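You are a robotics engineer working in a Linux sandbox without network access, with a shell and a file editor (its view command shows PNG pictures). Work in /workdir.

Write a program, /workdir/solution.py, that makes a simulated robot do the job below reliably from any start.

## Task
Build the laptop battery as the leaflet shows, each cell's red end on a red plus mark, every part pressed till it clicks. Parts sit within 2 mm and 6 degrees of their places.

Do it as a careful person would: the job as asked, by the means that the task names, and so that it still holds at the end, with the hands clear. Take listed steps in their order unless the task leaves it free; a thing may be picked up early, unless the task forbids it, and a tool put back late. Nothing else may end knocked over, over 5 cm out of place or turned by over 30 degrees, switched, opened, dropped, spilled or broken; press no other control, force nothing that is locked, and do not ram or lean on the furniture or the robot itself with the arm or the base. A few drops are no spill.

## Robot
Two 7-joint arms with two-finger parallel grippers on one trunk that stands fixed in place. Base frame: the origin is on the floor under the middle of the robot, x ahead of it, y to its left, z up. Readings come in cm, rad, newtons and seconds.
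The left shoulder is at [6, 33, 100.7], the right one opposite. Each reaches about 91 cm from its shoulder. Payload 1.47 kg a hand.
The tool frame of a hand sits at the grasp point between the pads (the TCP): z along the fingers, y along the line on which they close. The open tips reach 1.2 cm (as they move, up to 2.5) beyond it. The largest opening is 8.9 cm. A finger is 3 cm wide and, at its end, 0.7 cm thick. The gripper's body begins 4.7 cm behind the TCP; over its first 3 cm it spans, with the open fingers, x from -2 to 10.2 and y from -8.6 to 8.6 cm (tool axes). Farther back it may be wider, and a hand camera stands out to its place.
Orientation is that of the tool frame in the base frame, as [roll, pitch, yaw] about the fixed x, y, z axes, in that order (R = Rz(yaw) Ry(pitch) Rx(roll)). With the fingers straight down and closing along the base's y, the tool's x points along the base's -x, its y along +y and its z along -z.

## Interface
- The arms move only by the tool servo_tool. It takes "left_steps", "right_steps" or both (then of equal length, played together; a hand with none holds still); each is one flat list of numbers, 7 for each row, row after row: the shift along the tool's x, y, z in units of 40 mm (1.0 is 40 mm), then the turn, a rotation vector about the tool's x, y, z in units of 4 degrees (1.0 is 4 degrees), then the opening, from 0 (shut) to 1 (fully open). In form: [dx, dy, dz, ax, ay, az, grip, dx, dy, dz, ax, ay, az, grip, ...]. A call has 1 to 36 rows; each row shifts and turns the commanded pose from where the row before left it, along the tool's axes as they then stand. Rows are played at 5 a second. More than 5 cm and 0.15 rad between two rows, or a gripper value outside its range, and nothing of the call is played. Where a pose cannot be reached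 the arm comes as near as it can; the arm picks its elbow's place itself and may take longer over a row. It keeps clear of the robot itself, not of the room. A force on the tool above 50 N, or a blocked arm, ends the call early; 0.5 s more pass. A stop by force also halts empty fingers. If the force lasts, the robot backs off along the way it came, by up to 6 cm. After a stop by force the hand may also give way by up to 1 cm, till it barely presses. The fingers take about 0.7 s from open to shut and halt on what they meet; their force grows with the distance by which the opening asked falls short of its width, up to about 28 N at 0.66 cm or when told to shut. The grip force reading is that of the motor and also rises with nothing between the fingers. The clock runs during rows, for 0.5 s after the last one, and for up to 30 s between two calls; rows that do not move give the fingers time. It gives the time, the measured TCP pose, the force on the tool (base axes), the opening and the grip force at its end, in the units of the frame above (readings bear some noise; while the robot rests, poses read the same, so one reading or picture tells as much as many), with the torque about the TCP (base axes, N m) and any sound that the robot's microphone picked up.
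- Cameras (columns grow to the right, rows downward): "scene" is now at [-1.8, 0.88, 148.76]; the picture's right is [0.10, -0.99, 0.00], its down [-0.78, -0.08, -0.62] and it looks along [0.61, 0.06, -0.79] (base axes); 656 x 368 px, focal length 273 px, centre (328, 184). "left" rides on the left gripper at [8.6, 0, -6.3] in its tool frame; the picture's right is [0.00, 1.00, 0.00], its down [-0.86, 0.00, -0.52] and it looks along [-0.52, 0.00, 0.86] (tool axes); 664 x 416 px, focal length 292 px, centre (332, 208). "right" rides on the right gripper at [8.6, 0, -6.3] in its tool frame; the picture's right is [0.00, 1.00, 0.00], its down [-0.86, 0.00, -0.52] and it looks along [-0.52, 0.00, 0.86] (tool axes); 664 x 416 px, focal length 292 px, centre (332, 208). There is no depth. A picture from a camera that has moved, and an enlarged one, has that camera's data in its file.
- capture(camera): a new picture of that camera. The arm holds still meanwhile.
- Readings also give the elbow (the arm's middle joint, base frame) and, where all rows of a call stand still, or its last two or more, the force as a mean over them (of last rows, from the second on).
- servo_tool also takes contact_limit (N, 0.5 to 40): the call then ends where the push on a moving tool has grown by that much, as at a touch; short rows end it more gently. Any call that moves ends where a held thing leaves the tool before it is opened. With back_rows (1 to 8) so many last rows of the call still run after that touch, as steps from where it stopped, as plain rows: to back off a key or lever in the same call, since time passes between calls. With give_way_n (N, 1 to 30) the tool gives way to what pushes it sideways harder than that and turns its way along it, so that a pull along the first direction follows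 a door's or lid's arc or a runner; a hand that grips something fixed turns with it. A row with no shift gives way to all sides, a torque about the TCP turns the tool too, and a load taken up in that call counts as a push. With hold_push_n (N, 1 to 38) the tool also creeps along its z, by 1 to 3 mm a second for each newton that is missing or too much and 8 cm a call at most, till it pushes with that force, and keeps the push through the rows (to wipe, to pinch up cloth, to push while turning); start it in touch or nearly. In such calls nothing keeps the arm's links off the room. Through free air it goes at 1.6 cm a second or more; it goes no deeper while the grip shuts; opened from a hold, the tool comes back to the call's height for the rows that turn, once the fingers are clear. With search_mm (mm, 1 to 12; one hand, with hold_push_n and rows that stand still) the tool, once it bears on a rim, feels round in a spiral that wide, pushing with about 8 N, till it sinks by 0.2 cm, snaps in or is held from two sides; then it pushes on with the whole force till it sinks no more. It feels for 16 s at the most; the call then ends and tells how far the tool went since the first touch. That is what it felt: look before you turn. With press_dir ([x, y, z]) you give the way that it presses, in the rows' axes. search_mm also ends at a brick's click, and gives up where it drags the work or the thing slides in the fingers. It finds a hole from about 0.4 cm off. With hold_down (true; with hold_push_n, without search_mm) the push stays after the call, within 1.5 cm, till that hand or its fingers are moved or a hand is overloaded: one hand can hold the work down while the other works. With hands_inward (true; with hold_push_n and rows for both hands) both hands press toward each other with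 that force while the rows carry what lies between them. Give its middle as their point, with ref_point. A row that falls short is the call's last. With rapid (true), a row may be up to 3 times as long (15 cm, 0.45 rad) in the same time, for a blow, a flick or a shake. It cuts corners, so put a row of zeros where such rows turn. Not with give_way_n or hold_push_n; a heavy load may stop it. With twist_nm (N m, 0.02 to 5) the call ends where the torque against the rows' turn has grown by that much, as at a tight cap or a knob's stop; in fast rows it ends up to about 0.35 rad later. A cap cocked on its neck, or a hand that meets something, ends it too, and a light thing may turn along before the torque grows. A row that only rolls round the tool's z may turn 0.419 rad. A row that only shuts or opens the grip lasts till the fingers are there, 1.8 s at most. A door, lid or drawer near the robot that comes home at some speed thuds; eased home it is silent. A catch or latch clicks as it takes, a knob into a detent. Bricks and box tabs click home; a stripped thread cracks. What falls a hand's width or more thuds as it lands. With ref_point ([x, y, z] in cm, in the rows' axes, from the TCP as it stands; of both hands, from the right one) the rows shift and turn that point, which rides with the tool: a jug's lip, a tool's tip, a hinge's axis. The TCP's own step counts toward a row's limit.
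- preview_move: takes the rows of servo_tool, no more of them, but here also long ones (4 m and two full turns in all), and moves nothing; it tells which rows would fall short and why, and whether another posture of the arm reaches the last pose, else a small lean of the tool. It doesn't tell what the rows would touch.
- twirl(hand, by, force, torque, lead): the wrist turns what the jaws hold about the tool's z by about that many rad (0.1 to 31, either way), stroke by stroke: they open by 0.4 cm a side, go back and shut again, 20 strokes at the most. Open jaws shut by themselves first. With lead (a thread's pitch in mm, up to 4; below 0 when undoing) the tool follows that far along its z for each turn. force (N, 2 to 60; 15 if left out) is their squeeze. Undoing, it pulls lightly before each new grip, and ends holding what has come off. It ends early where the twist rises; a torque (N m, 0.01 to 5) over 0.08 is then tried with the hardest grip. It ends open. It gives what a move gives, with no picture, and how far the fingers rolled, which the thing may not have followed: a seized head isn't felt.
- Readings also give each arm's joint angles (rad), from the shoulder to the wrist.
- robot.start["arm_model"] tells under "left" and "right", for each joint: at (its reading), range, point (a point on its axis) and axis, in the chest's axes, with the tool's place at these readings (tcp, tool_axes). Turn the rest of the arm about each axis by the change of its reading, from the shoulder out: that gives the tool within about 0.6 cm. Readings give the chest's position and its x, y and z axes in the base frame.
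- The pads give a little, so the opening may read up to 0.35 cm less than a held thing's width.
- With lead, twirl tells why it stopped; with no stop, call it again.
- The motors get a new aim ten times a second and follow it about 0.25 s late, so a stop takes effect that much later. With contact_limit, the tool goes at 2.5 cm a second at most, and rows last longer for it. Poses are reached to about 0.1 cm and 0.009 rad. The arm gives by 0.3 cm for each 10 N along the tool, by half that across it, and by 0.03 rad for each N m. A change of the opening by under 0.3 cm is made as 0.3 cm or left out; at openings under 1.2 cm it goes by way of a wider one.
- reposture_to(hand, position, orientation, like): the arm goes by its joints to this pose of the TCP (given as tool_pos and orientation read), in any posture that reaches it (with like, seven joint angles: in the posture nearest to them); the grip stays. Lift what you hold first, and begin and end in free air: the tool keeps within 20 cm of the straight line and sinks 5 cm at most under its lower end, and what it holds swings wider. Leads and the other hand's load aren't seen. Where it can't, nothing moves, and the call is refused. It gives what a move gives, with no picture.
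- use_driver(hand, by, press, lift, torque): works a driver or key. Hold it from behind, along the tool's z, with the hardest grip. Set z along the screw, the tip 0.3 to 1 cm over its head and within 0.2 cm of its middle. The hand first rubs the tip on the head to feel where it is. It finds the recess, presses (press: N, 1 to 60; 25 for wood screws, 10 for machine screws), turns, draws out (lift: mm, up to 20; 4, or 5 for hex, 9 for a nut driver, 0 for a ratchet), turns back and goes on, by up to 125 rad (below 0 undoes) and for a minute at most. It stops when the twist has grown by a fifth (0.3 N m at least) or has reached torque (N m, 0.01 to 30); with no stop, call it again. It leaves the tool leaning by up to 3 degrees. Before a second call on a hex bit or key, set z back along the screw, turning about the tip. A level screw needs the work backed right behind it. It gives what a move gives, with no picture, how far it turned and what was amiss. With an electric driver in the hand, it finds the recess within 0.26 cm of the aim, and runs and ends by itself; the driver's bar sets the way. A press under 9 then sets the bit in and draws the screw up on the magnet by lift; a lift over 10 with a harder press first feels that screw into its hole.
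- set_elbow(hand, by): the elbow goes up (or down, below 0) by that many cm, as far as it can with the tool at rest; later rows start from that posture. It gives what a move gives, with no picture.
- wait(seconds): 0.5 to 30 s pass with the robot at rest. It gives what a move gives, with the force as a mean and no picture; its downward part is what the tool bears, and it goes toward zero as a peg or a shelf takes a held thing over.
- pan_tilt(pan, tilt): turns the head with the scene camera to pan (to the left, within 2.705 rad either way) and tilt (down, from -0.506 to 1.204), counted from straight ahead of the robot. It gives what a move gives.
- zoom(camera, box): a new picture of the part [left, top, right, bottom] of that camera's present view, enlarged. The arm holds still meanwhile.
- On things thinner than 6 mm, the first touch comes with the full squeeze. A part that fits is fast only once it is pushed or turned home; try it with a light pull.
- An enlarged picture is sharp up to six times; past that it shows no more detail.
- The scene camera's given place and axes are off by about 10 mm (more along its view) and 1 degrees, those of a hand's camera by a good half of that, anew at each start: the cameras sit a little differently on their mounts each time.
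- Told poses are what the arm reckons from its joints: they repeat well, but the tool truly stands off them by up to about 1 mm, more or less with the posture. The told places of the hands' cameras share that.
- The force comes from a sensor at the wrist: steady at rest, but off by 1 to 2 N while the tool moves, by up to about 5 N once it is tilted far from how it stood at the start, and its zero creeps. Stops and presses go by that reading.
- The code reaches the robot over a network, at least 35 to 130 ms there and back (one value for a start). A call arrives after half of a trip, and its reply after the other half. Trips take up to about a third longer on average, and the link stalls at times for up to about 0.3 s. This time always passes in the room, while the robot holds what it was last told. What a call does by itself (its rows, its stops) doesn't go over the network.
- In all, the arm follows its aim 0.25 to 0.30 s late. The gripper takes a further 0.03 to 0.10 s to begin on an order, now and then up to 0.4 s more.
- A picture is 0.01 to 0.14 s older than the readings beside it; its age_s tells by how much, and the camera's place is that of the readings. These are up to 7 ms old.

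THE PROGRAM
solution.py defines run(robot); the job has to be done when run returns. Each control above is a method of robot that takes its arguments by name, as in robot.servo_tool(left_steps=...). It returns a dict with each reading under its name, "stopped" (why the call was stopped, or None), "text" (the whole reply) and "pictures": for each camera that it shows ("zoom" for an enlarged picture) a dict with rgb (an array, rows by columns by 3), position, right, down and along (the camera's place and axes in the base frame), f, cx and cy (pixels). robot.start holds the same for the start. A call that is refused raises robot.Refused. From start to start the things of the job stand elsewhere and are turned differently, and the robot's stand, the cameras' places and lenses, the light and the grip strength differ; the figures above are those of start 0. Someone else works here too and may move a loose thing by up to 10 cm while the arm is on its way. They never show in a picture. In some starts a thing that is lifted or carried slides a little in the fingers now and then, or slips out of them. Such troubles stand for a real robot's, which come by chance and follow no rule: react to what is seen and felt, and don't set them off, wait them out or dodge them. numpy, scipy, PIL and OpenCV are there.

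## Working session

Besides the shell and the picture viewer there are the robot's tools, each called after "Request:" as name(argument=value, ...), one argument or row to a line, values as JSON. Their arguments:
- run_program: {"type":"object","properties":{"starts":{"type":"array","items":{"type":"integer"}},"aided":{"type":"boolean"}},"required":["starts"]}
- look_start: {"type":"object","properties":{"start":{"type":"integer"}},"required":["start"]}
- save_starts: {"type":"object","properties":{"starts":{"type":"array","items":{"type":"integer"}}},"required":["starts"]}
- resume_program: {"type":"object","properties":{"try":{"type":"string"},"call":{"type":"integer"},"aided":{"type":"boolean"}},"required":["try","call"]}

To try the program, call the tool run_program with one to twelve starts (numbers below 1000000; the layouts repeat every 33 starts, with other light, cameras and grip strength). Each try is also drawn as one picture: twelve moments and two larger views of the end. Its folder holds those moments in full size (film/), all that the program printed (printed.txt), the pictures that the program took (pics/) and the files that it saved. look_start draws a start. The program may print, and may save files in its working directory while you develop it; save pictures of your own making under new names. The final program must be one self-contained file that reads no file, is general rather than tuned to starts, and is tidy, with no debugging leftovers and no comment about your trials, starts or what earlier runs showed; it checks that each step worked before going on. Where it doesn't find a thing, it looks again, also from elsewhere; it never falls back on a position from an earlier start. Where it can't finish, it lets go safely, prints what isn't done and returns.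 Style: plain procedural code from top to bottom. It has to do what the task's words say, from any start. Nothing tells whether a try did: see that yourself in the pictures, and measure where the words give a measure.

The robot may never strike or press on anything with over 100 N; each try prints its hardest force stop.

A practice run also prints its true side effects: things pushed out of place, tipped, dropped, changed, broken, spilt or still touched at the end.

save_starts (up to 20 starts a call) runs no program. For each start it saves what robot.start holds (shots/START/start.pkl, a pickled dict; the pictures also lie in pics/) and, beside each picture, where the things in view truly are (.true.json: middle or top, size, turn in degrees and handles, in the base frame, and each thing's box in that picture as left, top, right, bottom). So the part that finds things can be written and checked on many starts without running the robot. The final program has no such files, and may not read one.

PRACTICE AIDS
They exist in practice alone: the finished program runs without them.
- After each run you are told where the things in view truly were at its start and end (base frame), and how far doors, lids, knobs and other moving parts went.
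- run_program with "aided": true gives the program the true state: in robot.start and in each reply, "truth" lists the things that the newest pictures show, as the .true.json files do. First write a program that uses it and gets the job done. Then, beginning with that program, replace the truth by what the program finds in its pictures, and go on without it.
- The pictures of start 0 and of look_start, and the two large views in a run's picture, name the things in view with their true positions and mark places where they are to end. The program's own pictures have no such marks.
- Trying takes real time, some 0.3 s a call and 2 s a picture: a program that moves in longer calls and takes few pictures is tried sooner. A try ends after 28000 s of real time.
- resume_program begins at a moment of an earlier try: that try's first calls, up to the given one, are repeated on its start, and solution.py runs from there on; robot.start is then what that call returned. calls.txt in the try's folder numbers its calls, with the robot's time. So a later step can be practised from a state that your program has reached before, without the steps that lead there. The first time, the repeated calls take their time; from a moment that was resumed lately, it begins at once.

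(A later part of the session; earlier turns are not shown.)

```bash
cd /workdir; cat src/a_head.py src/b_arm.py src/c_cam.py src/d_travel.py
```

```text
"""Builds the laptop battery in the leaflet's order: control board, contact block,
far row of cells, near row of cells, lid, two feet.

Lengths are in cm and poses are 4x4 matrices.  A part's x runs along its length to its
marked end (plug, fins, red cap, triangle) and its z is up.  The tray's frame lies on the
work board under the tray's middle, with x toward the contact block.
"""
import itertools

import cv2
import numpy as np
from scipy.ndimage import correlate1d, gaussian_filter1d, minimum_filter1d
from scipy.optimize import least_squares
from scipy.spatial.transform import Rotation

HANDS = ("left", "right")
FULL_OPENING = 8.88
CAMERA_PITCH = 31.2
ROUGH_BENCH_HEIGHT = 75.0

# The kit, as half sizes.
HALF = {"board": (6.45, 0.8, 0.4), "block": (1.4, 0.8, 0.8), "cell": (3.25, 0.9, 0.9),
        "lid": (11.3, 3.4, 0.65), "foot": (1.2, 0.8, 0.55),
        "tray": (11.3, 3.4, 0.6), "riser": (5.0, 0.45, 0.35)}
RIDGE_HALF, RIDGE_MIDDLE = (5.5, 1.0, 0.45), (0, 0, 1.1)
TRAY_FLOOR = 0.3
PLUS_MARKS = np.array([(x + 2.37, y + 0.07, TRAY_FLOOR) for y in (2.1, -2.1) for x in (-6.9, 0.0, 6.9)])

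# The middles of the seated parts in the tray's frame, in the leaflet's order.
SEATS = {"board": [(-1.4, 0.0, 0.7)], "block": [(10.5, 0.0, 1.1)],
         "cell": [(x, y, 1.25) for y in (2.1, -2.1) for x in (-6.9, 0.0, 6.9)],
         "lid": [(0.0, 0.0, 1.85)], "foot": [(-8.6, 0.0, 3.05), (8.6, 0.0, 3.05)]}

# Where the fingers may be on a part that goes into its seat: lowest corner, least and most x.
SEAT_GRIP = {"board": (-0.25, 1.4, 1.4), "block": (0.35, -0.5, 0.5), "cell": (-0.32, -1.0, 1.0),
             "lid": (0.8, -4.0, 4.0), "foot": (-0.1, -0.5, 0.5)}
# How high over its seat a part rests before it is pressed.
PROUD = {"board": 0.12, "block": 0.12, "cell": 0.57, "lid": 0.12, "foot": 0.12}
HOVER, APPROACH, RELAY_COST = 3.0, 5.0, 3.0
HARDEST_PRESS = 36.0

# The work board and what is fixed on it, in the tray's frame: x from, x to, y from, y to, top.
WORK_BOARD = (-35.0, 35.0, -18.5, 14.5, 0.0)
RISER, RISER_MIDDLE = (-7.0, 3.0, -9.95, -9.05, 0.7), (-2.0, -9.5, 0.35)
STUDS = [(x - 0.3, x + 0.3, y - 0.2, y + 0.2, 0.4)
         for x in (-22.9, -18.1, 18.1, 22.9) for y in (-7.0, -5.1, -1.5, 0.4, 4.0, 5.9)]
TRAY_WALLS = [(-11.3, 11.3, 3.1, 3.4, 1.2), (-11.3, 11.3, -3.4, -3.1, 1.2), (-11.3, -11.0, -3.4, 3.4, 1.2)]
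TRAY_HOLDERS = [(x - 1.2, x + 1.2, y - 1.0, y + 1.0, 1.0) for x in (-10.8, 10.8) for y in (-3.1, 3.1)]
TRAY_POSTS = [(x - 0.3, x + 0.3, y - 0.15, y + 0.15, 1.2) for x in (-9.3, -4.55, -2.4, 2.4, 4.55, 9.3) for y in (-1, 1)]
TRAY_PLATES = [(x - 0.2, x + 0.2, y - 0.6, y + 0.6, 1.6) for x in (-10.4, -3.45, 3.45, 10.4) for y in (-2.1, 2.1)]
FITTINGS = [WORK_BOARD, RISER, *STUDS, (-11.3, 11.3, -3.4, 3.4, TRAY_FLOOR),
            *TRAY_WALLS, *TRAY_HOLDERS, *TRAY_POSTS, *TRAY_PLATES]
TABLE_LEVEL = -0.8
LEAFLET_SLOPE, LEAFLET_HEIGHT = 1.8, 25.0
BENCH, MAP_CELL = (-48.0, 48.0, -22.0, 38.0), 0.1

now = {}        # the newest readings
clicks = []     # the clicks heard from the part in work
arms = {}       # kinematic model of each arm
aim = {}        # commanded tool pose of each hand
jaws = {}       # commanded opening of each hand
mount = {}      # told camera pose in each tool frame
lens = {}       # true camera pose in each told camera frame
white = {}      # colour of the work board in each camera
tray = {}       # tray pose as each hand reckons it
world = {}      # work board frame, leaflet, loose parts and seated parts


# ---------------------------------------------------------------- poses

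def pose(position=(0, 0, 0), turn=None):
    result = np.eye(4)
    result[:3, 3] = position
    if turn is not None:
        result[:3, :3] = turn
    return result


def turned(axes, degrees):
    """A pure turn about the named axes, each taken as the turns before it left them."""
    return pose(turn=Rotation.from_euler(axes.upper(), degrees, degrees=True).as_matrix())


def nudge(six):
    return pose(six[:3], Rotation.from_rotvec(six[3:]).as_matrix())


def inverse(frame):
    return np.linalg.inv(frame)


def apply(frame, points):
    return np.asarray(points, float) @ frame[:3, :3].T + frame[:3, 3]


def raised(frame, by):
    return pose((0, 0, by)) @ frame


def heading(vector):
    return np.degrees(np.arctan2(vector[1], vector[0]))


def angle(a, b):
    return np.degrees(np.arccos(np.clip(np.dot(a, b), -1, 1)))


def tool_turn(yaw, pitch=0.0, roll=0.0):
    """Fingers down with the camera's side toward yaw; a positive pitch lifts that side."""
    return turned("zxy", [yaw, 180 + roll, pitch])


def grid(*axes):
    return np.array(list(itertools.product(*axes)), float)


def corners(half):
    return grid((-1, 1), (-1, 1), (-1, 1)) * half


# ---------------------------------------------------------------- arm kinematics

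def load_arms(start):
    chest = pose(start["chest position"], np.array(start["chest axes"]).T)
    for hand in HANDS:
        model = start["arm_model"][hand]
        axes = np.array(model["axis"]) @ chest[:3, :3].T
        arms[hand] = {"at": np.array(model["at"]), "range": np.array(model["range"]),
                      "point": apply(chest, model["point"]),
                      "axis": axes / np.linalg.norm(axes, axis=1, keepdims=True),
                      "tool": chest @ pose(model["tcp"], np.array(model["tool_axes"]).T)}


def forward(hand, joints):
    """The tool's pose and the Jacobian (turns weighted as 30 cm a radian)."""
    arm = arms[hand]
    turns = Rotation.from_rotvec(arm["axis"] * (joints - arm["at"])[:, None]).as_matrix()
    chain, points, axes = np.eye(4), [], []
    for turn, point, axis in zip(turns, arm["point"], arm["axis"]):
        points.append(apply(chain, point))
        axes.append(chain[:3, :3] @ axis)
        chain = chain @ pose(point - turn @ point, turn)
    tool, axes = chain @ arm["tool"], np.array(axes)
    return tool, np.vstack([np.cross(axes, tool[:3, 3] - points).T, 30 * axes.T])


def posture(hand, goal):
    """Joint angles with the elbow up and room to every limit, or None."""
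    arm = arms[hand]
    wrist = apply(goal, (0, 0, -24.7)) - arm["point"][0]
    if not 22 < np.linalg.norm(wrist) < 73:
        return None
    swing = np.arctan2(wrist[1], wrist[0]) * np.sign(arm["axis"][0][2])
    moving = [0, 1, 3, 4, 5, 6]
    for upper_arm_roll in (0.0, -0.4, 0.4):
        joints = np.array([swing, 0.5, upper_arm_roll, 1.6, 0.0, 1.1, 0.0])
        tool, jacobian = forward(hand, joints)
        joints[6] = np.arctan2(np.cross(tool[:3, 0], goal[:3, 0]) @ jacobian[3:, 6] / 30,
                               tool[:3, 0] @ goal[:3, 0])
        for _ in range(25):
            tool, jacobian = forward(hand, joints)
            twist = Rotation.from_matrix(goal[:3, :3] @ tool[:3, :3].T).as_rotvec()
            error = np.r_[goal[:3, 3] - tool[:3, 3], 30 * twist]
            if np.linalg.norm(error) < 0.02:
                break
            jacobian = jacobian[:, moving]
            step = np.linalg.solve(jacobian.T @ jacobian + 0.5 * np.eye(6), jacobian.T @ error)
            joints[moving] += step * min(1.0, 0.4 / np.abs(step).max())
        else:
            return None
        joints[6] = (joints[6] + np.pi) % (2 * np.pi) - np.pi
        if joints[3] < 0.68:
            return None
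        low, high = arm["range"].T
        if np.all((joints > low + 0.15) & (joints < high - 0.15)) and joints[5] > 0.2:
            return joints
    return None


# ---------------------------------------------------------------- moving

def take_readings(reply):
    now.update(reply)
    if any(word in str(reply.get("heard")) for word in ("snap", "click")):
        clicks.append(reply["clock"])
    return reply


def read_tool(hand):
    turn = Rotation.from_euler("xyz", now[hand + "_orientation"]).as_matrix()
    return pose(now[hand + "_tool_pos"], turn)


def servo(robot, hand, goal, step=1.5, **options):
    """Moves in a straight line from the commanded pose; tells whether it got there."""
    start = aim[hand]
    shift = goal[:3, 3] - start[:3, 3]
    twist = Rotation.from_matrix(start[:3, :3].T @ goal[:3, :3]).as_rotvec()
    count = int(np.clip(np.ceil(max(np.linalg.norm(shift) / step, np.linalg.norm(twist) / 0.07)), 1, 36))
    rows = []
    for row in range(count):
        axes = (start @ nudge(np.r_[0, 0, 0, twist * row / count]))[:3, :3]
        rows += [*(axes.T @ shift / count / 4), *(np.degrees(twist) / count / 4), jaws[hand] / FULL_OPENING]
    reply = take_readings(robot.servo_tool(**{hand + "_steps": [float(v) for v in rows]}, **options))
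    if not reply["stopped"]:
        aim[hand] = goal
        return True
    reached = read_tool(hand)
    part = np.clip((reached[:3, 3] - start[:3, 3]) @ shift / max(shift @ shift, 1e-9), 0, 1)
    aim[hand] = pose(part * shift) @ start @ nudge(np.r_[0, 0, 0, twist * part])
    if np.linalg.norm(aim[hand][:3, 3] - reached[:3, 3]) > 0.3:
        aim[hand] = reached
    return False


def feel(robot, hand, goal, newtons=3.5):
    """Moves slowly toward the goal; tells whether it touched something on the way."""
    return not servo(robot, hand, goal, step=0.15, contact_limit=newtons)


def set_jaws(robot, hand, opening):
    jaws[hand] = opening
    servo(robot, hand, aim[hand])


def reposture(robot, hand, goal, joints):
    angles = Rotation.from_matrix(goal[:3, :3]).as_euler("xyz")
    try:
        reply = take_readings(robot.reposture_to(hand=hand, position=goal[:3, 3].tolist(),
                                                 orientation=angles.tolist(), like=joints.tolist()))
    except robot.Refused:
        return False
    aim[hand] = read_tool(hand) if reply["stopped"] else goal
    return not reply["stopped"]


# ---------------------------------------------------------------- pictures

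def tip_reach(opening):
    """How far the finger tips stand beyond the tool's origin at this opening."""
    return float(np.interp(opening, (0, 1.6, 2.2, 3.1, 4.5, 6.7, 8.9), (2.48, 2.53, 2.53, 2.5, 2.38, 1.96, 1.24)))


def told_camera(picture):
    axes = np.stack([picture["right"], picture["down"], picture["along"]], axis=1)
    return pose(picture["position"], Rotation.from_matrix(axes).as_matrix())


def project(view, points):
    local = apply(inverse(view["camera"]), points)
    return local[..., :2] / np.maximum(local[..., 2:], 0.5) * view["f"] + view["centre"]


def sample(image, pixels, outside=0):
    pixels = (pixels - 0.5).astype(np.float32)
    return cv2.remap(image, pixels[..., 0], pixels[..., 1], cv2.INTER_LINEAR, borderValue=outside)


def finger_mask(view, opening):
    """1 where the fingers and their links leave the picture free."""
    free = np.ones(view["rgb"].shape[:2], np.uint8)
    tip, gap = tip_reach(opening), opening / 2
    for side in (-1, 1):
        plate = grid((-1.68, 1.68), (gap - 0.08, gap + 0.75), (tip + 0.06, tip - 4.2))
        back = grid((-1.0, 1.0), (gap, gap + 1.4), (tip - 0.8, tip - 4.2))
        links = np.vstack([grid((-1.7, 1.7), (gap - 0.08, gap + 1.7), (tip - 3.9,)),
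                           grid((-1.7, 1.7), (0.3, gap + 5.5), (tip - 7.0,))])
        for shape in (plate, back, links):
            pixels = project(view, apply(view["tool"], shape * (1, side, 1)))
            cv2.fillConvexPoly(free, cv2.convexHull(np.round(pixels - 0.5).astype(np.int32)), 0)
    return free


def photograph(robot, hand, points=None):
    """A picture from the hand, enlarged round the given points, with its camera's true pose."""
    servo(robot, hand, aim[hand])
    whole = robot.start["pictures"][hand]
    if points is None:
        picture = take_readings(robot.capture(camera=hand))["pictures"][hand]
    else:
        size = np.array(whole["rgb"].shape[1::-1], float)
        pixels = project({"camera": aim[hand] @ mount[hand] @ lens[hand], "f": whole["f"],
                          "centre": (whole["cx"], whole["cy"])}, points)
        half = size / 2 * np.clip((np.ptp(pixels, axis=0) / size).max(), 0.2, 0.98)
        middle = np.clip((pixels.min(axis=0) + pixels.max(axis=0)) / 2, half, size - half)
        box = np.r_[middle - half, middle + half].tolist()
        picture = take_readings(robot.zoom(camera=hand, box=box))["pictures"]["zoom"]
    told = told_camera(picture)
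    view = {"rgb": picture["rgb"].astype(np.float32) / white[hand], "f": picture["f"],
            "centre": (picture["cx"], picture["cy"]), "told": told, "hand": hand,
            "camera": told @ lens[hand], "tool": told @ inverse(mount[hand])}
    view["free"] = finger_mask(view, now[hand + "_opening"])
    return view


def top_view(view, frame, span, cell):
    """The picture laid out on the frame's xy plane: colours, validity and each pixel's xy."""
    xs, ys = (np.arange(low + cell / 2, high, cell) for low, high in (span[:2], span[2:]))
    xy = np.stack(np.meshgrid(xs, ys), axis=-1)
    pixels = project(view, apply(frame, np.dstack([xy, np.zeros(xy.shape[:2])])))
    shrink = cell * view["f"] / abs(view["camera"][2, 3] - frame[2, 3])
    image = sample(cv2.GaussianBlur(view["rgb"], (0, 0), max(0.4, 0.4 * shrink)), pixels)
    return image, sample(view["free"].astype(np.float32), pixels) > 0.99, xy


def blobs(mask, cell, least, most):
    """The connected patches of the mask with an area between least and most (cm2)."""
    count, labels, stats, _ = cv2.connectedComponentsWithStats(mask.astype(np.uint8))
    return [labels == k for k in range(1, count) if least < stats[k, cv2.CC_STAT_AREA] * cell ** 2 < most]


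def morph(mask, operation, size, cell):
    pixels = 2 * int(size / cell / 2) + 1
    kernel = cv2.getStructuringElement(cv2.MORPH_ELLIPSE, (pixels, pixels))
    return cv2.morphologyEx(mask.astype(np.uint8), operation, kernel) > 0


def is_red(image):
    red, green, blue = np.moveaxis(image, -1, 0)
    return (red > 1.6 * green + 0.03) & (red > 1.6 * blue + 0.03)


def finger_points(opening, width=None):
    """Points on the fingers (tool frame), with the stretch that they cross in closing to the width."""
    tip, gap = tip_reach(opening), opening / 2
    inner = gap if width is None else width / 2 + 0.1
    finger = np.vstack([grid(np.linspace(-1.6, 1.6, 9), (inner, gap, gap + 0.33, gap + 0.65), (tip,)),
                        grid((-1.6, 1.6), (gap, gap + 0.65), tip - np.array([0.5, 1.0, 2.0, 3.0])),
                        grid(np.linspace(-1.0, 1.0, 5), (gap + 1.0, gap + 1.3), (tip - 0.9,))])
    return np.vstack([finger, finger * (1, -1, 1)])


def body_points(opening):
    """Points a little outside the finger links, the gripper's body, the camera and the wrist."""
    tip, gap = tip_reach(opening), opening / 2
    return np.vstack([grid((-2.0, 2.0), (-gap - 2.0, gap + 2.0), (tip - 3.7,)),
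                      grid((-2.3, 2.3), (-gap - 6.2, gap + 6.2), (tip - 6.5,)),
                      grid((-2.5, 2.0, 6.5, 10.8), (-4.5, -1.5, 1.5, 4.5), (-4.2,)),
                      grid((-4.5, 11.2), (-5.0, 0.0, 5.0), (-9.0, -13.0)),
                      grid((-6.0, 0.0, 6.0), (-6.0, 0.0, 6.0), (-18.0, -24.0))])


def cargo_points(kind, held):
    steps = [np.linspace(-half, half, int(2 * half) + 2) for half in HALF[kind]]
    return apply(held, grid(steps[0], steps[1], steps[2][[0, -1]]))


def travel(robot, hand, goal, cargo=np.zeros((0, 3))):
    """Goes by the joints to the goal, on a way that keeps the hand and its load off everything."""
    joints = posture(hand, goal)
    if joints is None:
        return False
    if "bench" not in world:
        return reposture(robot, hand, goal, joints)
    heights = widened(height_map(), 0.5)
    points = np.vstack([finger_points(now[hand + "_opening"]), body_points(now[hand + "_opening"]), cargo])
    start = aim[hand]
    needed = min(0.8, headroom(heights, apply(start, points)).min() - 0.2)
    if headroom(heights, apply(goal, points)).min() < 0.3:
        return False
    routes = [[], [pose(goal[:3, 3], start[:3, :3])]]
    for shift in ((0, 0, 3), (-6, 0, 3), (-6, 0, 9), (-14, 0, 6), (-14, 0, 14)):
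        routes += [[pose(shift) @ start], [pose(shift) @ goal], [pose(shift) @ start, pose(shift) @ goal]]
    for route in routes:
        stops = [np.array(now[hand + "_joint angles"]), *(posture(hand, stop) for stop in route), joints]
        if any(stop is None for stop in stops):
            continue
        way = np.vstack([np.linspace(a, b, int(np.abs(a - b).max() / 0.05) + 2) for a, b in zip(stops, stops[1:])])
        if all(headroom(heights, apply(forward(hand, angles)[0], points)).min() > min(needed, 0.3) for angles in way):
            return all(reposture(robot, hand, stop, angles) for stop, angles in zip(route + [goal], stops[1:]))
    return False


def park(robot, hand):
    side = 1 if hand == "left" else -1
    goal = pose(arms[hand]["point"][0] + (30, 2 * side, -2)) @ tool_turn(0)
    if np.linalg.norm(aim[hand] - goal) > 0.01 and not travel(robot, hand, goal):
        raise RuntimeError(f"the {hand} arm cannot be drawn back")


def take_over(robot, hand):
    """Draws the other arm back, so that this one has the bench to itself."""
    park(robot, HANDS[1 - HANDS.index(hand)])
    world["hand"] = hand


def span(hand, point):
    return np.linalg.norm((point - arms[hand]["point"][0])[:2])


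def look_down(robot, hand, target, height, yaws):
    """Brings the camera straight over the target, with the first yaw that the arm can take."""
    for pitch in (CAMERA_PITCH, 18.0):
        for yaw in yaws:
            turn = tool_turn(yaw, pitch)
            if travel(robot, hand, pose(target + (0, 0, height) - apply(turn, mount[hand][:3, 3])) @ turn):
                return True
    return False


def look_from(robot, hand, target, distance, yaws, pitch=0.0):
    """Points the camera at the target from one of these sides, leaning the hand to reach."""
    outward = heading(target - arms[hand]["point"][0])
    for lean in (0, 8, 16, 24, 32):
        for yaw in yaws:
            turn = turned("zyz", [outward, -lean, -outward]) @ tool_turn(yaw, pitch)
            if travel(robot, hand, pose(target - apply(turn @ mount[hand], (0, 0, distance))) @ turn):
                return True
    return False
```

```bash
cd /workdir; cat src/e_cal.py src/f_see.py src/g_map.py
```

```text
# ---------------------------------------------------------------- tray and camera calibration

def spot_tray(view, height):
    """The tray's rough pose from its six red squares, or None."""
    cell, frame = 0.1, pose((*view["camera"][:2, 3], height + TRAY_FLOOR))
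    image, valid, xy = top_view(view, frame, (-35, 35, -35, 35), cell)
    squares = blobs(morph(is_red(image) & valid, cv2.MORPH_CLOSE, 0.4, cell), cell, 0.3, 2.2)
    spots = np.array([xy[square].mean(axis=0) @ (1, 1j) for square in squares])
    marks = PLUS_MARKS[:, :2] @ (1, 1j)
    best, found = 0.0, None
    for first, last in itertools.permutations(spots, 2):
        scale = (last - first) / (marks[2] - marks[0])
        if not 0.8 < abs(scale) < 1.25:
            continue
        origin = first - scale * marks[0]
        matches = np.sum(np.abs((origin + scale * marks)[:, None] - spots).min(axis=1) < 0.7)
        if matches < 5:
            continue
        guess = frame @ pose((origin.real, origin.imag, -TRAY_FLOOR)) @ turned("z", np.degrees(np.angle(scale)))
        ends = apply(guess, grid((13.2 * abs(scale), -8.5 * abs(scale)), (-0.4, 0.4), (TRAY_FLOOR,)))
        shade = sample(view["rgb"], project(view, ends)[None]).mean(axis=(0, 2))
        score = matches + shade[:2].mean() - shade[2:].mean()
        if score > best:
            best, found = score, guess
    return found


def plus_pixels(view, guess):
    """The middles of the white crosses that show clearly: (mark's number, pixel)."""
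    cell = 0.025
    arm = np.abs(np.arange(-0.5 + cell / 2, 0.5, cell))
    bar = (arm[:, None] < 0.36) & (arm[None, :] < 0.085)
    cross = cv2.GaussianBlur((bar | bar.T).astype(np.float32), (0, 0), 1.5)
    found = []
    for number, mark in enumerate(PLUS_MARKS):
        frame = guess @ pose(mark)
        image, valid, _ = top_view(view, frame, (-1.1, 1.1, -1.1, 1.1), cell)
        match = cv2.matchTemplate(np.ascontiguousarray(image[..., 1]), cross, cv2.TM_CCOEFF_NORMED)
        if valid.all() and match.max() > 0.85:
            weight = np.maximum(match - match.max() + 0.05, 0)
            row, column = [(weight * index).sum() / weight.sum() for index in np.indices(match.shape)]
            offset = (np.array([column, row]) - (len(match) - 1) / 2) * cell
            found.append((number, project(view, apply(frame, (*offset, 0)))))
    return found


def solve_camera(hand, sightings, height=None):
    """Fits the camera's mounting error and the tray's pose to the crosses seen."""
    guess = tray[hand]

    def tray_of(values):
        return guess @ nudge(np.r_[values[6:9], 0, 0, values[9]])

    def misses(values):
        marks = apply(tray_of(values), PLUS_MARKS)
        rows = [0.01 * values[:3], values[3:6]]
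        for view, number, pixel in sightings:
            camera = view["told"] @ nudge(values[:6])
            miss = project({**view, "camera": camera}, marks[number]) - pixel
            rows.append(miss * 25 / view["f"])
        if height is not None:
            rows.append([5 * (tray_of(values)[2, 3] - height)])
        return np.concatenate(rows)

    solution = least_squares(misses, np.zeros(10), loss="soft_l1", f_scale=0.05)
    lens[hand], tray[hand] = nudge(solution.x[:6]), tray_of(solution.x)
    return np.median(np.abs(solution.fun))


def find_tray(robot, hand):
    """Looks over the bench ahead until the tray shows."""
    for x, y in ((55, 0), (55, 15), (55, -15), (68, 0), (45, 0)):
        if look_down(robot, hand, np.array([x, y, ROUGH_BENCH_HEIGHT]), 34, (0, 30, -30)):
            view = photograph(robot, hand)
            view["rgb"] /= np.percentile(view["rgb"][view["free"] > 0], 80, axis=0)
            found = spot_tray(view, ROUGH_BENCH_HEIGHT)
            if found is not None:
                return found
    raise RuntimeError("the tray was not found")


def calibrate(robot, hand):
    """Learns the camera's true mounting, the colour cast and the tray's pose for this hand."""
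    along = heading(tray[hand][:3, 0])
    middle = apply(tray[hand], PLUS_MARKS.mean(axis=0))
    sightings, mounts = [], []
    for yaw, pitch, shift in ((90, CAMERA_PITCH, 0), (90, CAMERA_PITCH, 11), (90, CAMERA_PITCH, -11),
                              (180, 5, 0), (-90, 5, 7), (-90, 5, -7), (0, 20, 0)):
        if not look_from(robot, hand, middle + shift * tray[hand][:3, 0], 26, [along + yaw], pitch):
            continue
        view = photograph(robot, hand, apply(tray[hand], corners((15, 6, 0.1))))
        mounts.append(inverse(read_tool(hand)) @ view["told"])
        if not sightings:
            image, valid, xy = top_view(view, tray[hand], (-16, 16, -7, 7), 0.1)
            pale = valid & (image.mean(axis=2) > np.percentile(image.mean(axis=2)[valid], 70))
            colour = np.median(image[pale], axis=0)
            white[hand] = white[hand] * colour
            view["rgb"] /= colour
        guess = spot_tray(view, tray[hand][2, 3])
        if guess is not None and guess[:3, 0] @ tray[hand][:3, 0] > 0.9:
            sightings += [(view, number, pixel) for number, pixel in plus_pixels(view, guess)]
    if len(sightings) < 14 or solve_camera(hand, sightings) > 0.06:
        raise RuntimeError(f"the {hand} camera could not be calibrated on the tray")
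    mean = np.mean(mounts, axis=0)
    mount[hand] = pose(mean[:3, 3], Rotation.from_matrix(mean[:3, :3]).as_matrix())

    # A touch on the tray's floor ties the heights seen to the finger tips.
    set_jaws(robot, hand, 0.0)
    for x in (0.0, 6.9, -6.9):
        for flip in (0, 180):
            floor = raised(tray[hand], TRAY_FLOOR + tip_reach(0)) @ pose((x, 0, 0)) @ tool_turn(flip)
            if travel(robot, hand, raised(floor, 4)):
                servo(robot, hand, raised(floor, 1.2))
                touched = feel(robot, hand, raised(floor, -1.0))
                height = read_tool(hand)[2, 3] - tip_reach(0) - TRAY_FLOOR
                servo(robot, hand, raised(floor, 5))
                if touched and abs(height - tray[hand][2, 3]) < 0.6:
                    solve_camera(hand, sightings, height)
                    set_jaws(robot, hand, FULL_OPENING)
                    return
    raise RuntimeError(f"the {hand} hand did not feel the tray's floor")


def prepare(robot):
    for store in (now, clicks, arms, world):
        store.clear()
    take_readings(robot.start)
    load_arms(robot.start)
    for hand in HANDS:
        aim[hand], jaws[hand] = read_tool(hand), FULL_OPENING
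        mount[hand] = inverse(aim[hand]) @ told_camera(robot.start["pictures"][hand])
        lens[hand], white[hand] = np.eye(4), np.full(3, 160, np.float32)
    for hand in HANDS:
        park(robot, hand)
    tray["left"] = find_tray(robot, "left")
    calibrate(robot, "left")
    park(robot, "left")
    tray["right"] = tray["left"]
    calibrate(robot, "right")
    strips = round((BENCH[1] - BENCH[0]) / MAP_CELL)
    world.update(bench=tray["right"], hand="right", leaflet=np.full(strips, BENCH[3]), loose=[], seated=[], missed=[])


# ---------------------------------------------------------------- seeing the parts

def ramp(value, nothing, full):
    return np.clip((value - nothing) / (full - nothing), 0, 1)


def likeness(colour, image):
    """How much each pixel looks like the named surface."""
    red, green, blue = np.log(np.moveaxis(image, -1, 0) + 0.02)
    blueness = blue - (red + green) / 2
    if colour == "teal":
        return ramp(green - red, 0.25, 0.5) * ramp(blue - green, 0.1, 0.03) * ramp(blue - green, -0.16, -0.1)
    if colour == "green":
        return ramp(green - red, 0.1, 0.25) * ramp(blue - green, -0.05, -0.11)
    if colour == "red":
        return ramp(green - red, -0.35, -0.7)
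    if colour == "yellow":
        return ramp(blueness, -0.15, -0.45) * ramp(green - red, -0.55, -0.4)
    if colour == "grey":
        return ramp(blueness, -0.015, 0.04) * ramp(blueness, 0.14, 0.08) * ramp(green, -1.3, -0.7)
    if colour == "dark":
        return ramp(green, 0.0, -1.3) * ramp(blueness, 0.3, 0.14)
    return ramp(green, -1.3, 0.0)


def box(half, middle=(0, 0, 0), rounding=0.0, chamfer=0.0):
    """Points that span a box whose upright edges are rounded and whose others are chamfered."""
    turns = np.radians(np.arange(0, 360, 22.5))
    ring = np.c_[np.cos(turns), np.sin(turns), 0 * turns]
    rims = [corners(np.array(half) - (rounding, rounding, drop))[:, None] + ring * (rounding - chamfer + drop)
            for drop in (0.0, chamfer)]
    return np.unique(np.reshape(rims, (-1, 3)), axis=0) + middle


def barrel(start, end, radius):
    return np.array([(x, radius * np.cos(a), radius * np.sin(a))
                     for x in (start, end) for a in np.radians(np.arange(0, 360, 10))])


# The convex surfaces whose outlines are fitted to the pictures.
SURFACES = {
    "board": [("green", box((6.44, 0.795, 0.065), (0, 0, -0.335))), ("pale", box((0.47, 0.61, 0.19), (5.7, 0, 0)))],
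    "block": [("yellow", box((1.39, 0.79, 0.8), rounding=0.12, chamfer=0.04))],
    "cell": [("teal", barrel(-3.23, 2.24, 0.875)), ("red", barrel(2.24, 3.235, 0.893))],
    "lid": [("dark", box((11.27, 3.39, 0.43), (0, 0, -0.04))), ("pale", box((5.03, 0.66, 0), (0, -2.2, 0.6)))],
    "foot": [("grey", box((1.18, 0.775, 0.535), rounding=0.17)),
             *[("grey", box((1.16, 0.755, 0), (0, 0, z), 0.17)) for z in (0.535, -0.535)]]}

# What tells a part from above: colour, least share of it, x from, x to, y from, y to.
PATTERNS = {
    "lid": [("dark", 0.5, -10.5, 9.5, -1.0, 3.0), ("pale", 0.45, -4.7, 4.7, -2.7, -1.7),
            ("dark", 0.5, -10.5, -5.8, -2.8, -1.5), ("dark", 0.5, 5.8, 10.5, -2.8, -1.5)],
    "board": [("green", 0.4, -6.2, -2.3, -0.6, 0.6), ("green", 0.3, 2.3, 5.0, -0.6, 0.6),
              ("pale", 0.55, 5.3, 6.1, -0.4, 0.4)],
    "cell": [("teal", 0.55, -3.1, 2.0, -0.7, 0.7), ("red", 0.45, 2.3, 3.2, -0.7, 0.7)],
    "block": [("yellow", 0.45, -1.4, 1.4, -0.8, 0.8)],
    "foot": [("grey", 0.5, -1.15, 1.15, -0.75, 0.75)]}


def outline(view, points):
    """Evenly spread points on the shape's outline in the view, and their outward normals."""
    pixels = project(view, points)
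    ring = cv2.convexHull(pixels.astype(np.float32), returnPoints=False)[:, 0]
    ring = np.r_[ring, ring[0]]
    sides = np.diff(pixels[ring], axis=0)
    length = np.r_[0, np.cumsum(np.linalg.norm(sides, axis=1) + 1e-6)]
    count = int(np.clip(np.linalg.norm(np.ptp(points, axis=0)) * 12, 48, 120))
    spots = (np.arange(count) + 0.5) / count * length[-1]
    side = np.searchsorted(length, spots) - 1
    normals = sides[side, ::-1] * (1, -1) / np.diff(length)[side, None]
    return np.stack([np.interp(spots, length, axis) for axis in points[ring].T], axis=1), normals


def find_edges(view, colour, points, reach):
    """Looks across the shape's outline for the surface's edge.  Gives the outline's visible
    points, the plane through the camera in which each one's edge lies, and its clearness."""
    points, normals = outline(view, points)
    local = apply(inverse(view["camera"]), points)
    scale = view["f"] / np.maximum(local[:, 2:], 0.5)
    step = max(0.02, 0.5 / np.median(scale))
    count = int(np.ceil(reach / step))
    offsets = np.arange(-count - 6, count + 7) * step * scale
    pixels = project(view, points)[:, None] + offsets[..., None] * normals[:, None]
    tangent = (normals[:, ::-1] * (1, -1) * scale * step)[:, None]
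    profile = np.mean([sample(view["rgb"], pixels + k * tangent) for k in range(-3, 4)], axis=0)
    free = sample(view["free"], pixels) > 0

    inward = np.r_[np.ones(5), 0, 0, 0, -np.ones(5)] / 5
    contrast = correlate1d(likeness(colour, profile), inward, axis=1)
    slope = gaussian_filter1d(np.log(profile + 0.1), 1.2, axis=1, order=1)
    sharpness = np.linalg.norm(slope, axis=2) + 2 * np.ptp(slope, axis=2)
    if colour == "grey" and reach < 0.3:
        # Shaded grey has no tint, but its edges are crisper than those of shadows.
        step_up = slope.mean(axis=2)
        contrast = np.maximum(contrast, 9 * np.abs(step_up - gaussian_filter1d(step_up, 4, axis=1)))
    score = (sharpness * np.maximum(contrast, 0) * minimum_filter1d(free, 13, axis=1))[:, 6:-6]
    best, rows = score.argmax(axis=1) + 6, np.arange(len(points))
    near = best[:, None] + np.arange(-2, 3)
    peak = sharpness[rows[:, None], near] ** 3 + 1e-12
    found = project(view, points) + normals * ((offsets[rows[:, None], near] * peak).sum(1) / peak.sum(1))[:, None]
    planes = np.c_[normals, -np.sum(normals * (found - view["centre"]), axis=1) / view["f"]]
    planes = planes / np.linalg.norm(planes, axis=1, keepdims=True) @ view["camera"][:3, :3].T
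    planes = np.c_[planes, -planes @ view["camera"][:3, 3]]
    clear = ramp(contrast[rows, best], 0.05, 0.25) * ramp(sharpness[rows, best], 0.01, 0.03) * (score.max(axis=1) > 0)
    visible = free[:, count:count + 13].all(axis=1)
    return points[visible], planes[visible], clear[visible]


def faces(view, frame, points):
    """Whether the surface is turned to the camera; a flat one shows from its outer side only."""
    eye = apply(inverse(frame), view["camera"][:3, 3])
    return np.ptp(points[:, 2]) > 0 or eye[2] * np.sign(points[0, 2]) > 0.3 * np.linalg.norm(eye)


def fit_part(kind, guess, views, slack, reach=0.6):
    """Fits the part's outline to the views.  The slack says how far the pose may leave the
    guess along and about its own axes (cm, degrees).  Gives the pose and the share of the
    outline that lies on an edge."""
    stiffness = (0.1 / np.r_[slack[:3], np.radians(slack[3:])]) ** 2
    change, share = np.zeros(6), 0.0
    for width in np.r_[reach, np.geomspace(reach, 0.12, 5)]:
        frame = guess @ nudge(change)
        found = [find_edges(view, colour, apply(frame, points), width)
                 for view in views for colour, points in SURFACES[kind] if faces(view, frame, points)]
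        points, planes, clear = (np.concatenate(column) for column in zip(*found))
        if clear.sum() < 8:
            share = 0.0
            continue
        misses = np.sum(points * planes[:, :3], axis=1) + planes[:, 3]
        turning = np.cross(points - frame[:3, 3], planes[:, :3])
        slopes = np.c_[planes[:, :3] @ guess[:3, :3], turning @ guess[:3, :3]]
        step = np.zeros(6)
        for spread in width * np.array([0.6, 0.4, 0.25, 0.25]):
            weights = clear / (1 + ((misses + slopes @ step) / spread) ** 2) ** 2
            step = -np.linalg.solve(slopes.T * weights @ slopes + np.diag(stiffness),
                                    slopes.T * weights @ misses + stiffness * change)
        change += step
        share = np.mean(clear * np.exp(-((misses + slopes @ step) / 0.08) ** 2))
    return guess @ nudge(change), share


# ---------------------------------------------------------------- what lies on the bench

def bench_view(view, level, cell):
    return top_view(view, raised(world["bench"], level), BENCH, cell)


def note_leaflet(view):
    """Notes, for each strip of the bench, where the leaflet's foot stands behind the work board."""
    image, valid, xy = bench_view(view, TABLE_LEVEL, MAP_CELL)
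    paper = (image[..., 2] < 1.02 * image[..., :2].mean(axis=2)) & (image[..., 1] > 0.45)
    paper = morph(paper & valid & (xy[..., 1] > WORK_BOARD[3] + 0.6), cv2.MORPH_OPEN, 0.5, MAP_CELL)
    for sheet in blobs(paper, MAP_CELL, 12, np.inf):
        foot = minimum_filter1d(np.where(sheet, xy[..., 1], np.inf).min(axis=0), 15)
        world["leaflet"] = np.minimum(world["leaflet"], foot)


def height_map(without=None, loose=True):
    """The height of whatever stands on the bench, in the tray's frame."""
    ys = np.arange(BENCH[2] + MAP_CELL / 2, BENCH[3], MAP_CELL)
    heights = np.clip((ys[:, None] - world["leaflet"]) * LEAFLET_SLOPE, 0, LEAFLET_HEIGHT) + TABLE_LEVEL
    solids = [grid(area[:2], area[2:4], area[4:]) for area in FITTINGS]
    for part in world["seated"] + [part for part in world["loose"] if loose and part is not without]:
        frame = inverse(world["bench"]) @ part["pose"]
        solids.append(apply(frame, corners(HALF[part["kind"]])))
        if part["kind"] == "lid":
            solids.append(apply(frame, corners(RIDGE_HALF) + RIDGE_MIDDLE))
    tops = np.full(heights.shape, TABLE_LEVEL, np.float32)
    for solid in sorted(solids, key=lambda solid: solid[:, 2].max()):
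        cells = ((solid[:, :2] - (BENCH[0], BENCH[2])) / MAP_CELL).astype(np.int32)
        cv2.fillConvexPoly(tops, cv2.convexHull(cells), solid[:, 2].max())
    return np.maximum(heights, tops).astype(np.float32)


def widened(heights, margin):
    size = 2 * round(margin / MAP_CELL) + 1
    return cv2.dilate(heights, cv2.getStructuringElement(cv2.MORPH_ELLIPSE, (size, size)))


def headroom(heights, points):
    """How high each point (base frame) stands over the height map."""
    local = apply(inverse(world["bench"]), points)
    cells = ((local[..., :2] - (BENCH[0], BENCH[2])) / MAP_CELL).astype(int)
    cells = np.clip(cells, 0, np.array(heights.shape[::-1]) - 1)
    return local[..., 2] - heights[cells[..., 1], cells[..., 0]]


def match_pattern(kind, shares, valid, cell):
    """For each pixel, how well the part's pattern lies there, and at what heading."""
    size = int(np.hypot(*HALF[kind][:2]) / cell) + 5
    offsets = np.stack(np.meshgrid(*[np.arange(-size, size + 1) * cell] * 2), axis=-1) @ (1, 1j)

    def mean_over(image, local, area, margin=0.0):
        inside = (ramp(np.minimum(local.real - area[0], area[1] - local.real) + margin, -cell / 2, cell / 2)
                  * ramp(np.minimum(local.imag - area[2], area[3] - local.imag) + margin, -cell / 2, cell / 2))
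        return cv2.filter2D(image, -1, (inside / inside.sum()).astype(np.float32), borderType=cv2.BORDER_CONSTANT)

    headings = np.arange(0, 360 if len(PATTERNS[kind]) > 1 else 180, 10)
    scores = []
    for degrees in headings:
        local = offsets * np.exp(-1j * np.radians(degrees))
        gains = [mean_over(shares[colour], local, area) - least for colour, least, *area in PATTERNS[kind]]
        if kind == "foot":
            gains[0] -= 1.5 * ramp(mean_over(shares["grey"], local, PATTERNS[kind][0][2:], 0.9), 0.55, 1)
        scores.append(np.where(np.min(gains, axis=0) > 0, np.mean(gains, axis=0), 0))
    return np.max(scores, axis=0) * valid, headings[np.argmax(scores, axis=0)]


def hides(view, part, point, margin):
    """Whether the part, grown by the margin, covers the point in this view."""
    shape = project(view, apply(part["pose"], corners(np.array(HALF[part["kind"]]) + (margin, margin, 0))))
    return cv2.pointPolygonTest(cv2.convexHull(shape.astype(np.float32)), project(view, point).tolist(), False) > 0


def in_sight(view, part):
    half = np.array(HALF[part["kind"]]) + 0.3
    points = grid(np.linspace(-1, 1, 9), np.linspace(-1, 1, 3), (0,)) * half
    return sample(view["free"], project(view, apply(part["pose"], points))[None]).mean()


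def find_parts(view):
    """The loose parts that show in a view from above."""
    cell, level = 0.25, 1.0
    image, valid, xy = bench_view(view, level, cell)
    valid &= xy[..., 1] < np.interp(xy[..., 0], np.linspace(*BENCH[:2], len(world["leaflet"])), world["leaflet"]) + 1
    left, top, width, height = cv2.boundingRect(valid.astype(np.uint8))
    image, valid, xy = (array[top:top + height, left:left + width] for array in (image, valid, xy))
    spots = apply(world["bench"], np.dstack([xy, np.full(valid.shape, level)]))
    ground = spots[..., 2] - headroom(widened(height_map(loose=False), 0.4), spots)
    shares = {colour: likeness(colour, image) * valid for pattern in PATTERNS.values() for colour, *_ in pattern}

    # The feet differ from the work board by a faint tint only, so the board's own tint is taken out.
    bare = valid & (np.ptp(image, axis=2) < 0.04 * image[..., 1]) & (np.abs(ground - world["bench"][2, 3]) < 0.2)
    weight = bare[..., None] + np.full(3, 1e-3, np.float32)
    tint = cv2.GaussianBlur(np.where(bare[..., None], image, 1) * weight, (0, 0), 4 / cell)
    evened = image * cv2.GaussianBlur(weight, (0, 0), 4 / cell) / tint
    shares["grey"] = ramp(likeness("grey", evened), 0.42, 0.72) * ramp(evened[..., 1], 0.45, 0.55) * valid

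    eye, found = view["camera"][:3, 3], []
    riser = {"kind": "riser", "pose": world["bench"] @ pose(RISER_MIDDLE)}
    closed = any(part["kind"] == "lid" for part in world["seated"])
    for kind in PATTERNS:
        if sum(part["kind"] == kind for part in world["seated"]) == len(SEATS[kind]):
            continue
        scores, headings = match_pattern(kind, shares, valid, cell)
        peaks = np.argwhere((scores > 0) & (scores == cv2.dilate(scores, np.ones((5, 5), np.uint8))))
        for spot in sorted(map(tuple, peaks), key=lambda spot: -scores[spot]):
            others = [part for part in found + world["seated"] if part["kind"] == kind]
            if kind == "foot" and not closed:
                others = found + [{"kind": "tray", "pose": raised(world["bench"], HALF["tray"][2])}]
            if kind == "foot" and hides(view, riser, spots[spot], 0.35):
                continue
            if any(hides(view, other, spots[spot], 0.3 if other["kind"] == kind else 0.7) for other in others):
                continue
            middle = eye + (spots[spot] - eye) * (ground[spot] + HALF[kind][2] - eye[2]) / (spots[spot][2] - eye[2])
            guess = pose(middle, world["bench"][:3, :3]) @ turned("z", headings[spot])
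            fitted, share = fit_part(kind, guess, [view], (1, 1, 0.05, 0.5, 0.5, 20))
            if share > 0.4 or kind != "lid":
                found.append({"kind": kind, "pose": fitted if share > 0.4 else guess})
    return [part for part in found if in_sight(view, part) > 0.85]


def note_parts(view):
    """Brings the list of loose parts up to date for the stretch of bench that the view shows."""
    note_leaflet(view)
    found = find_parts(view)
    kept = [old for old in world["loose"] if in_sight(view, old) < 1 and not any(
        new["kind"] == old["kind"] and hides(view, new, old["pose"][:3, 3], 0.4) for new in found)]
    world["loose"] = kept + found
```

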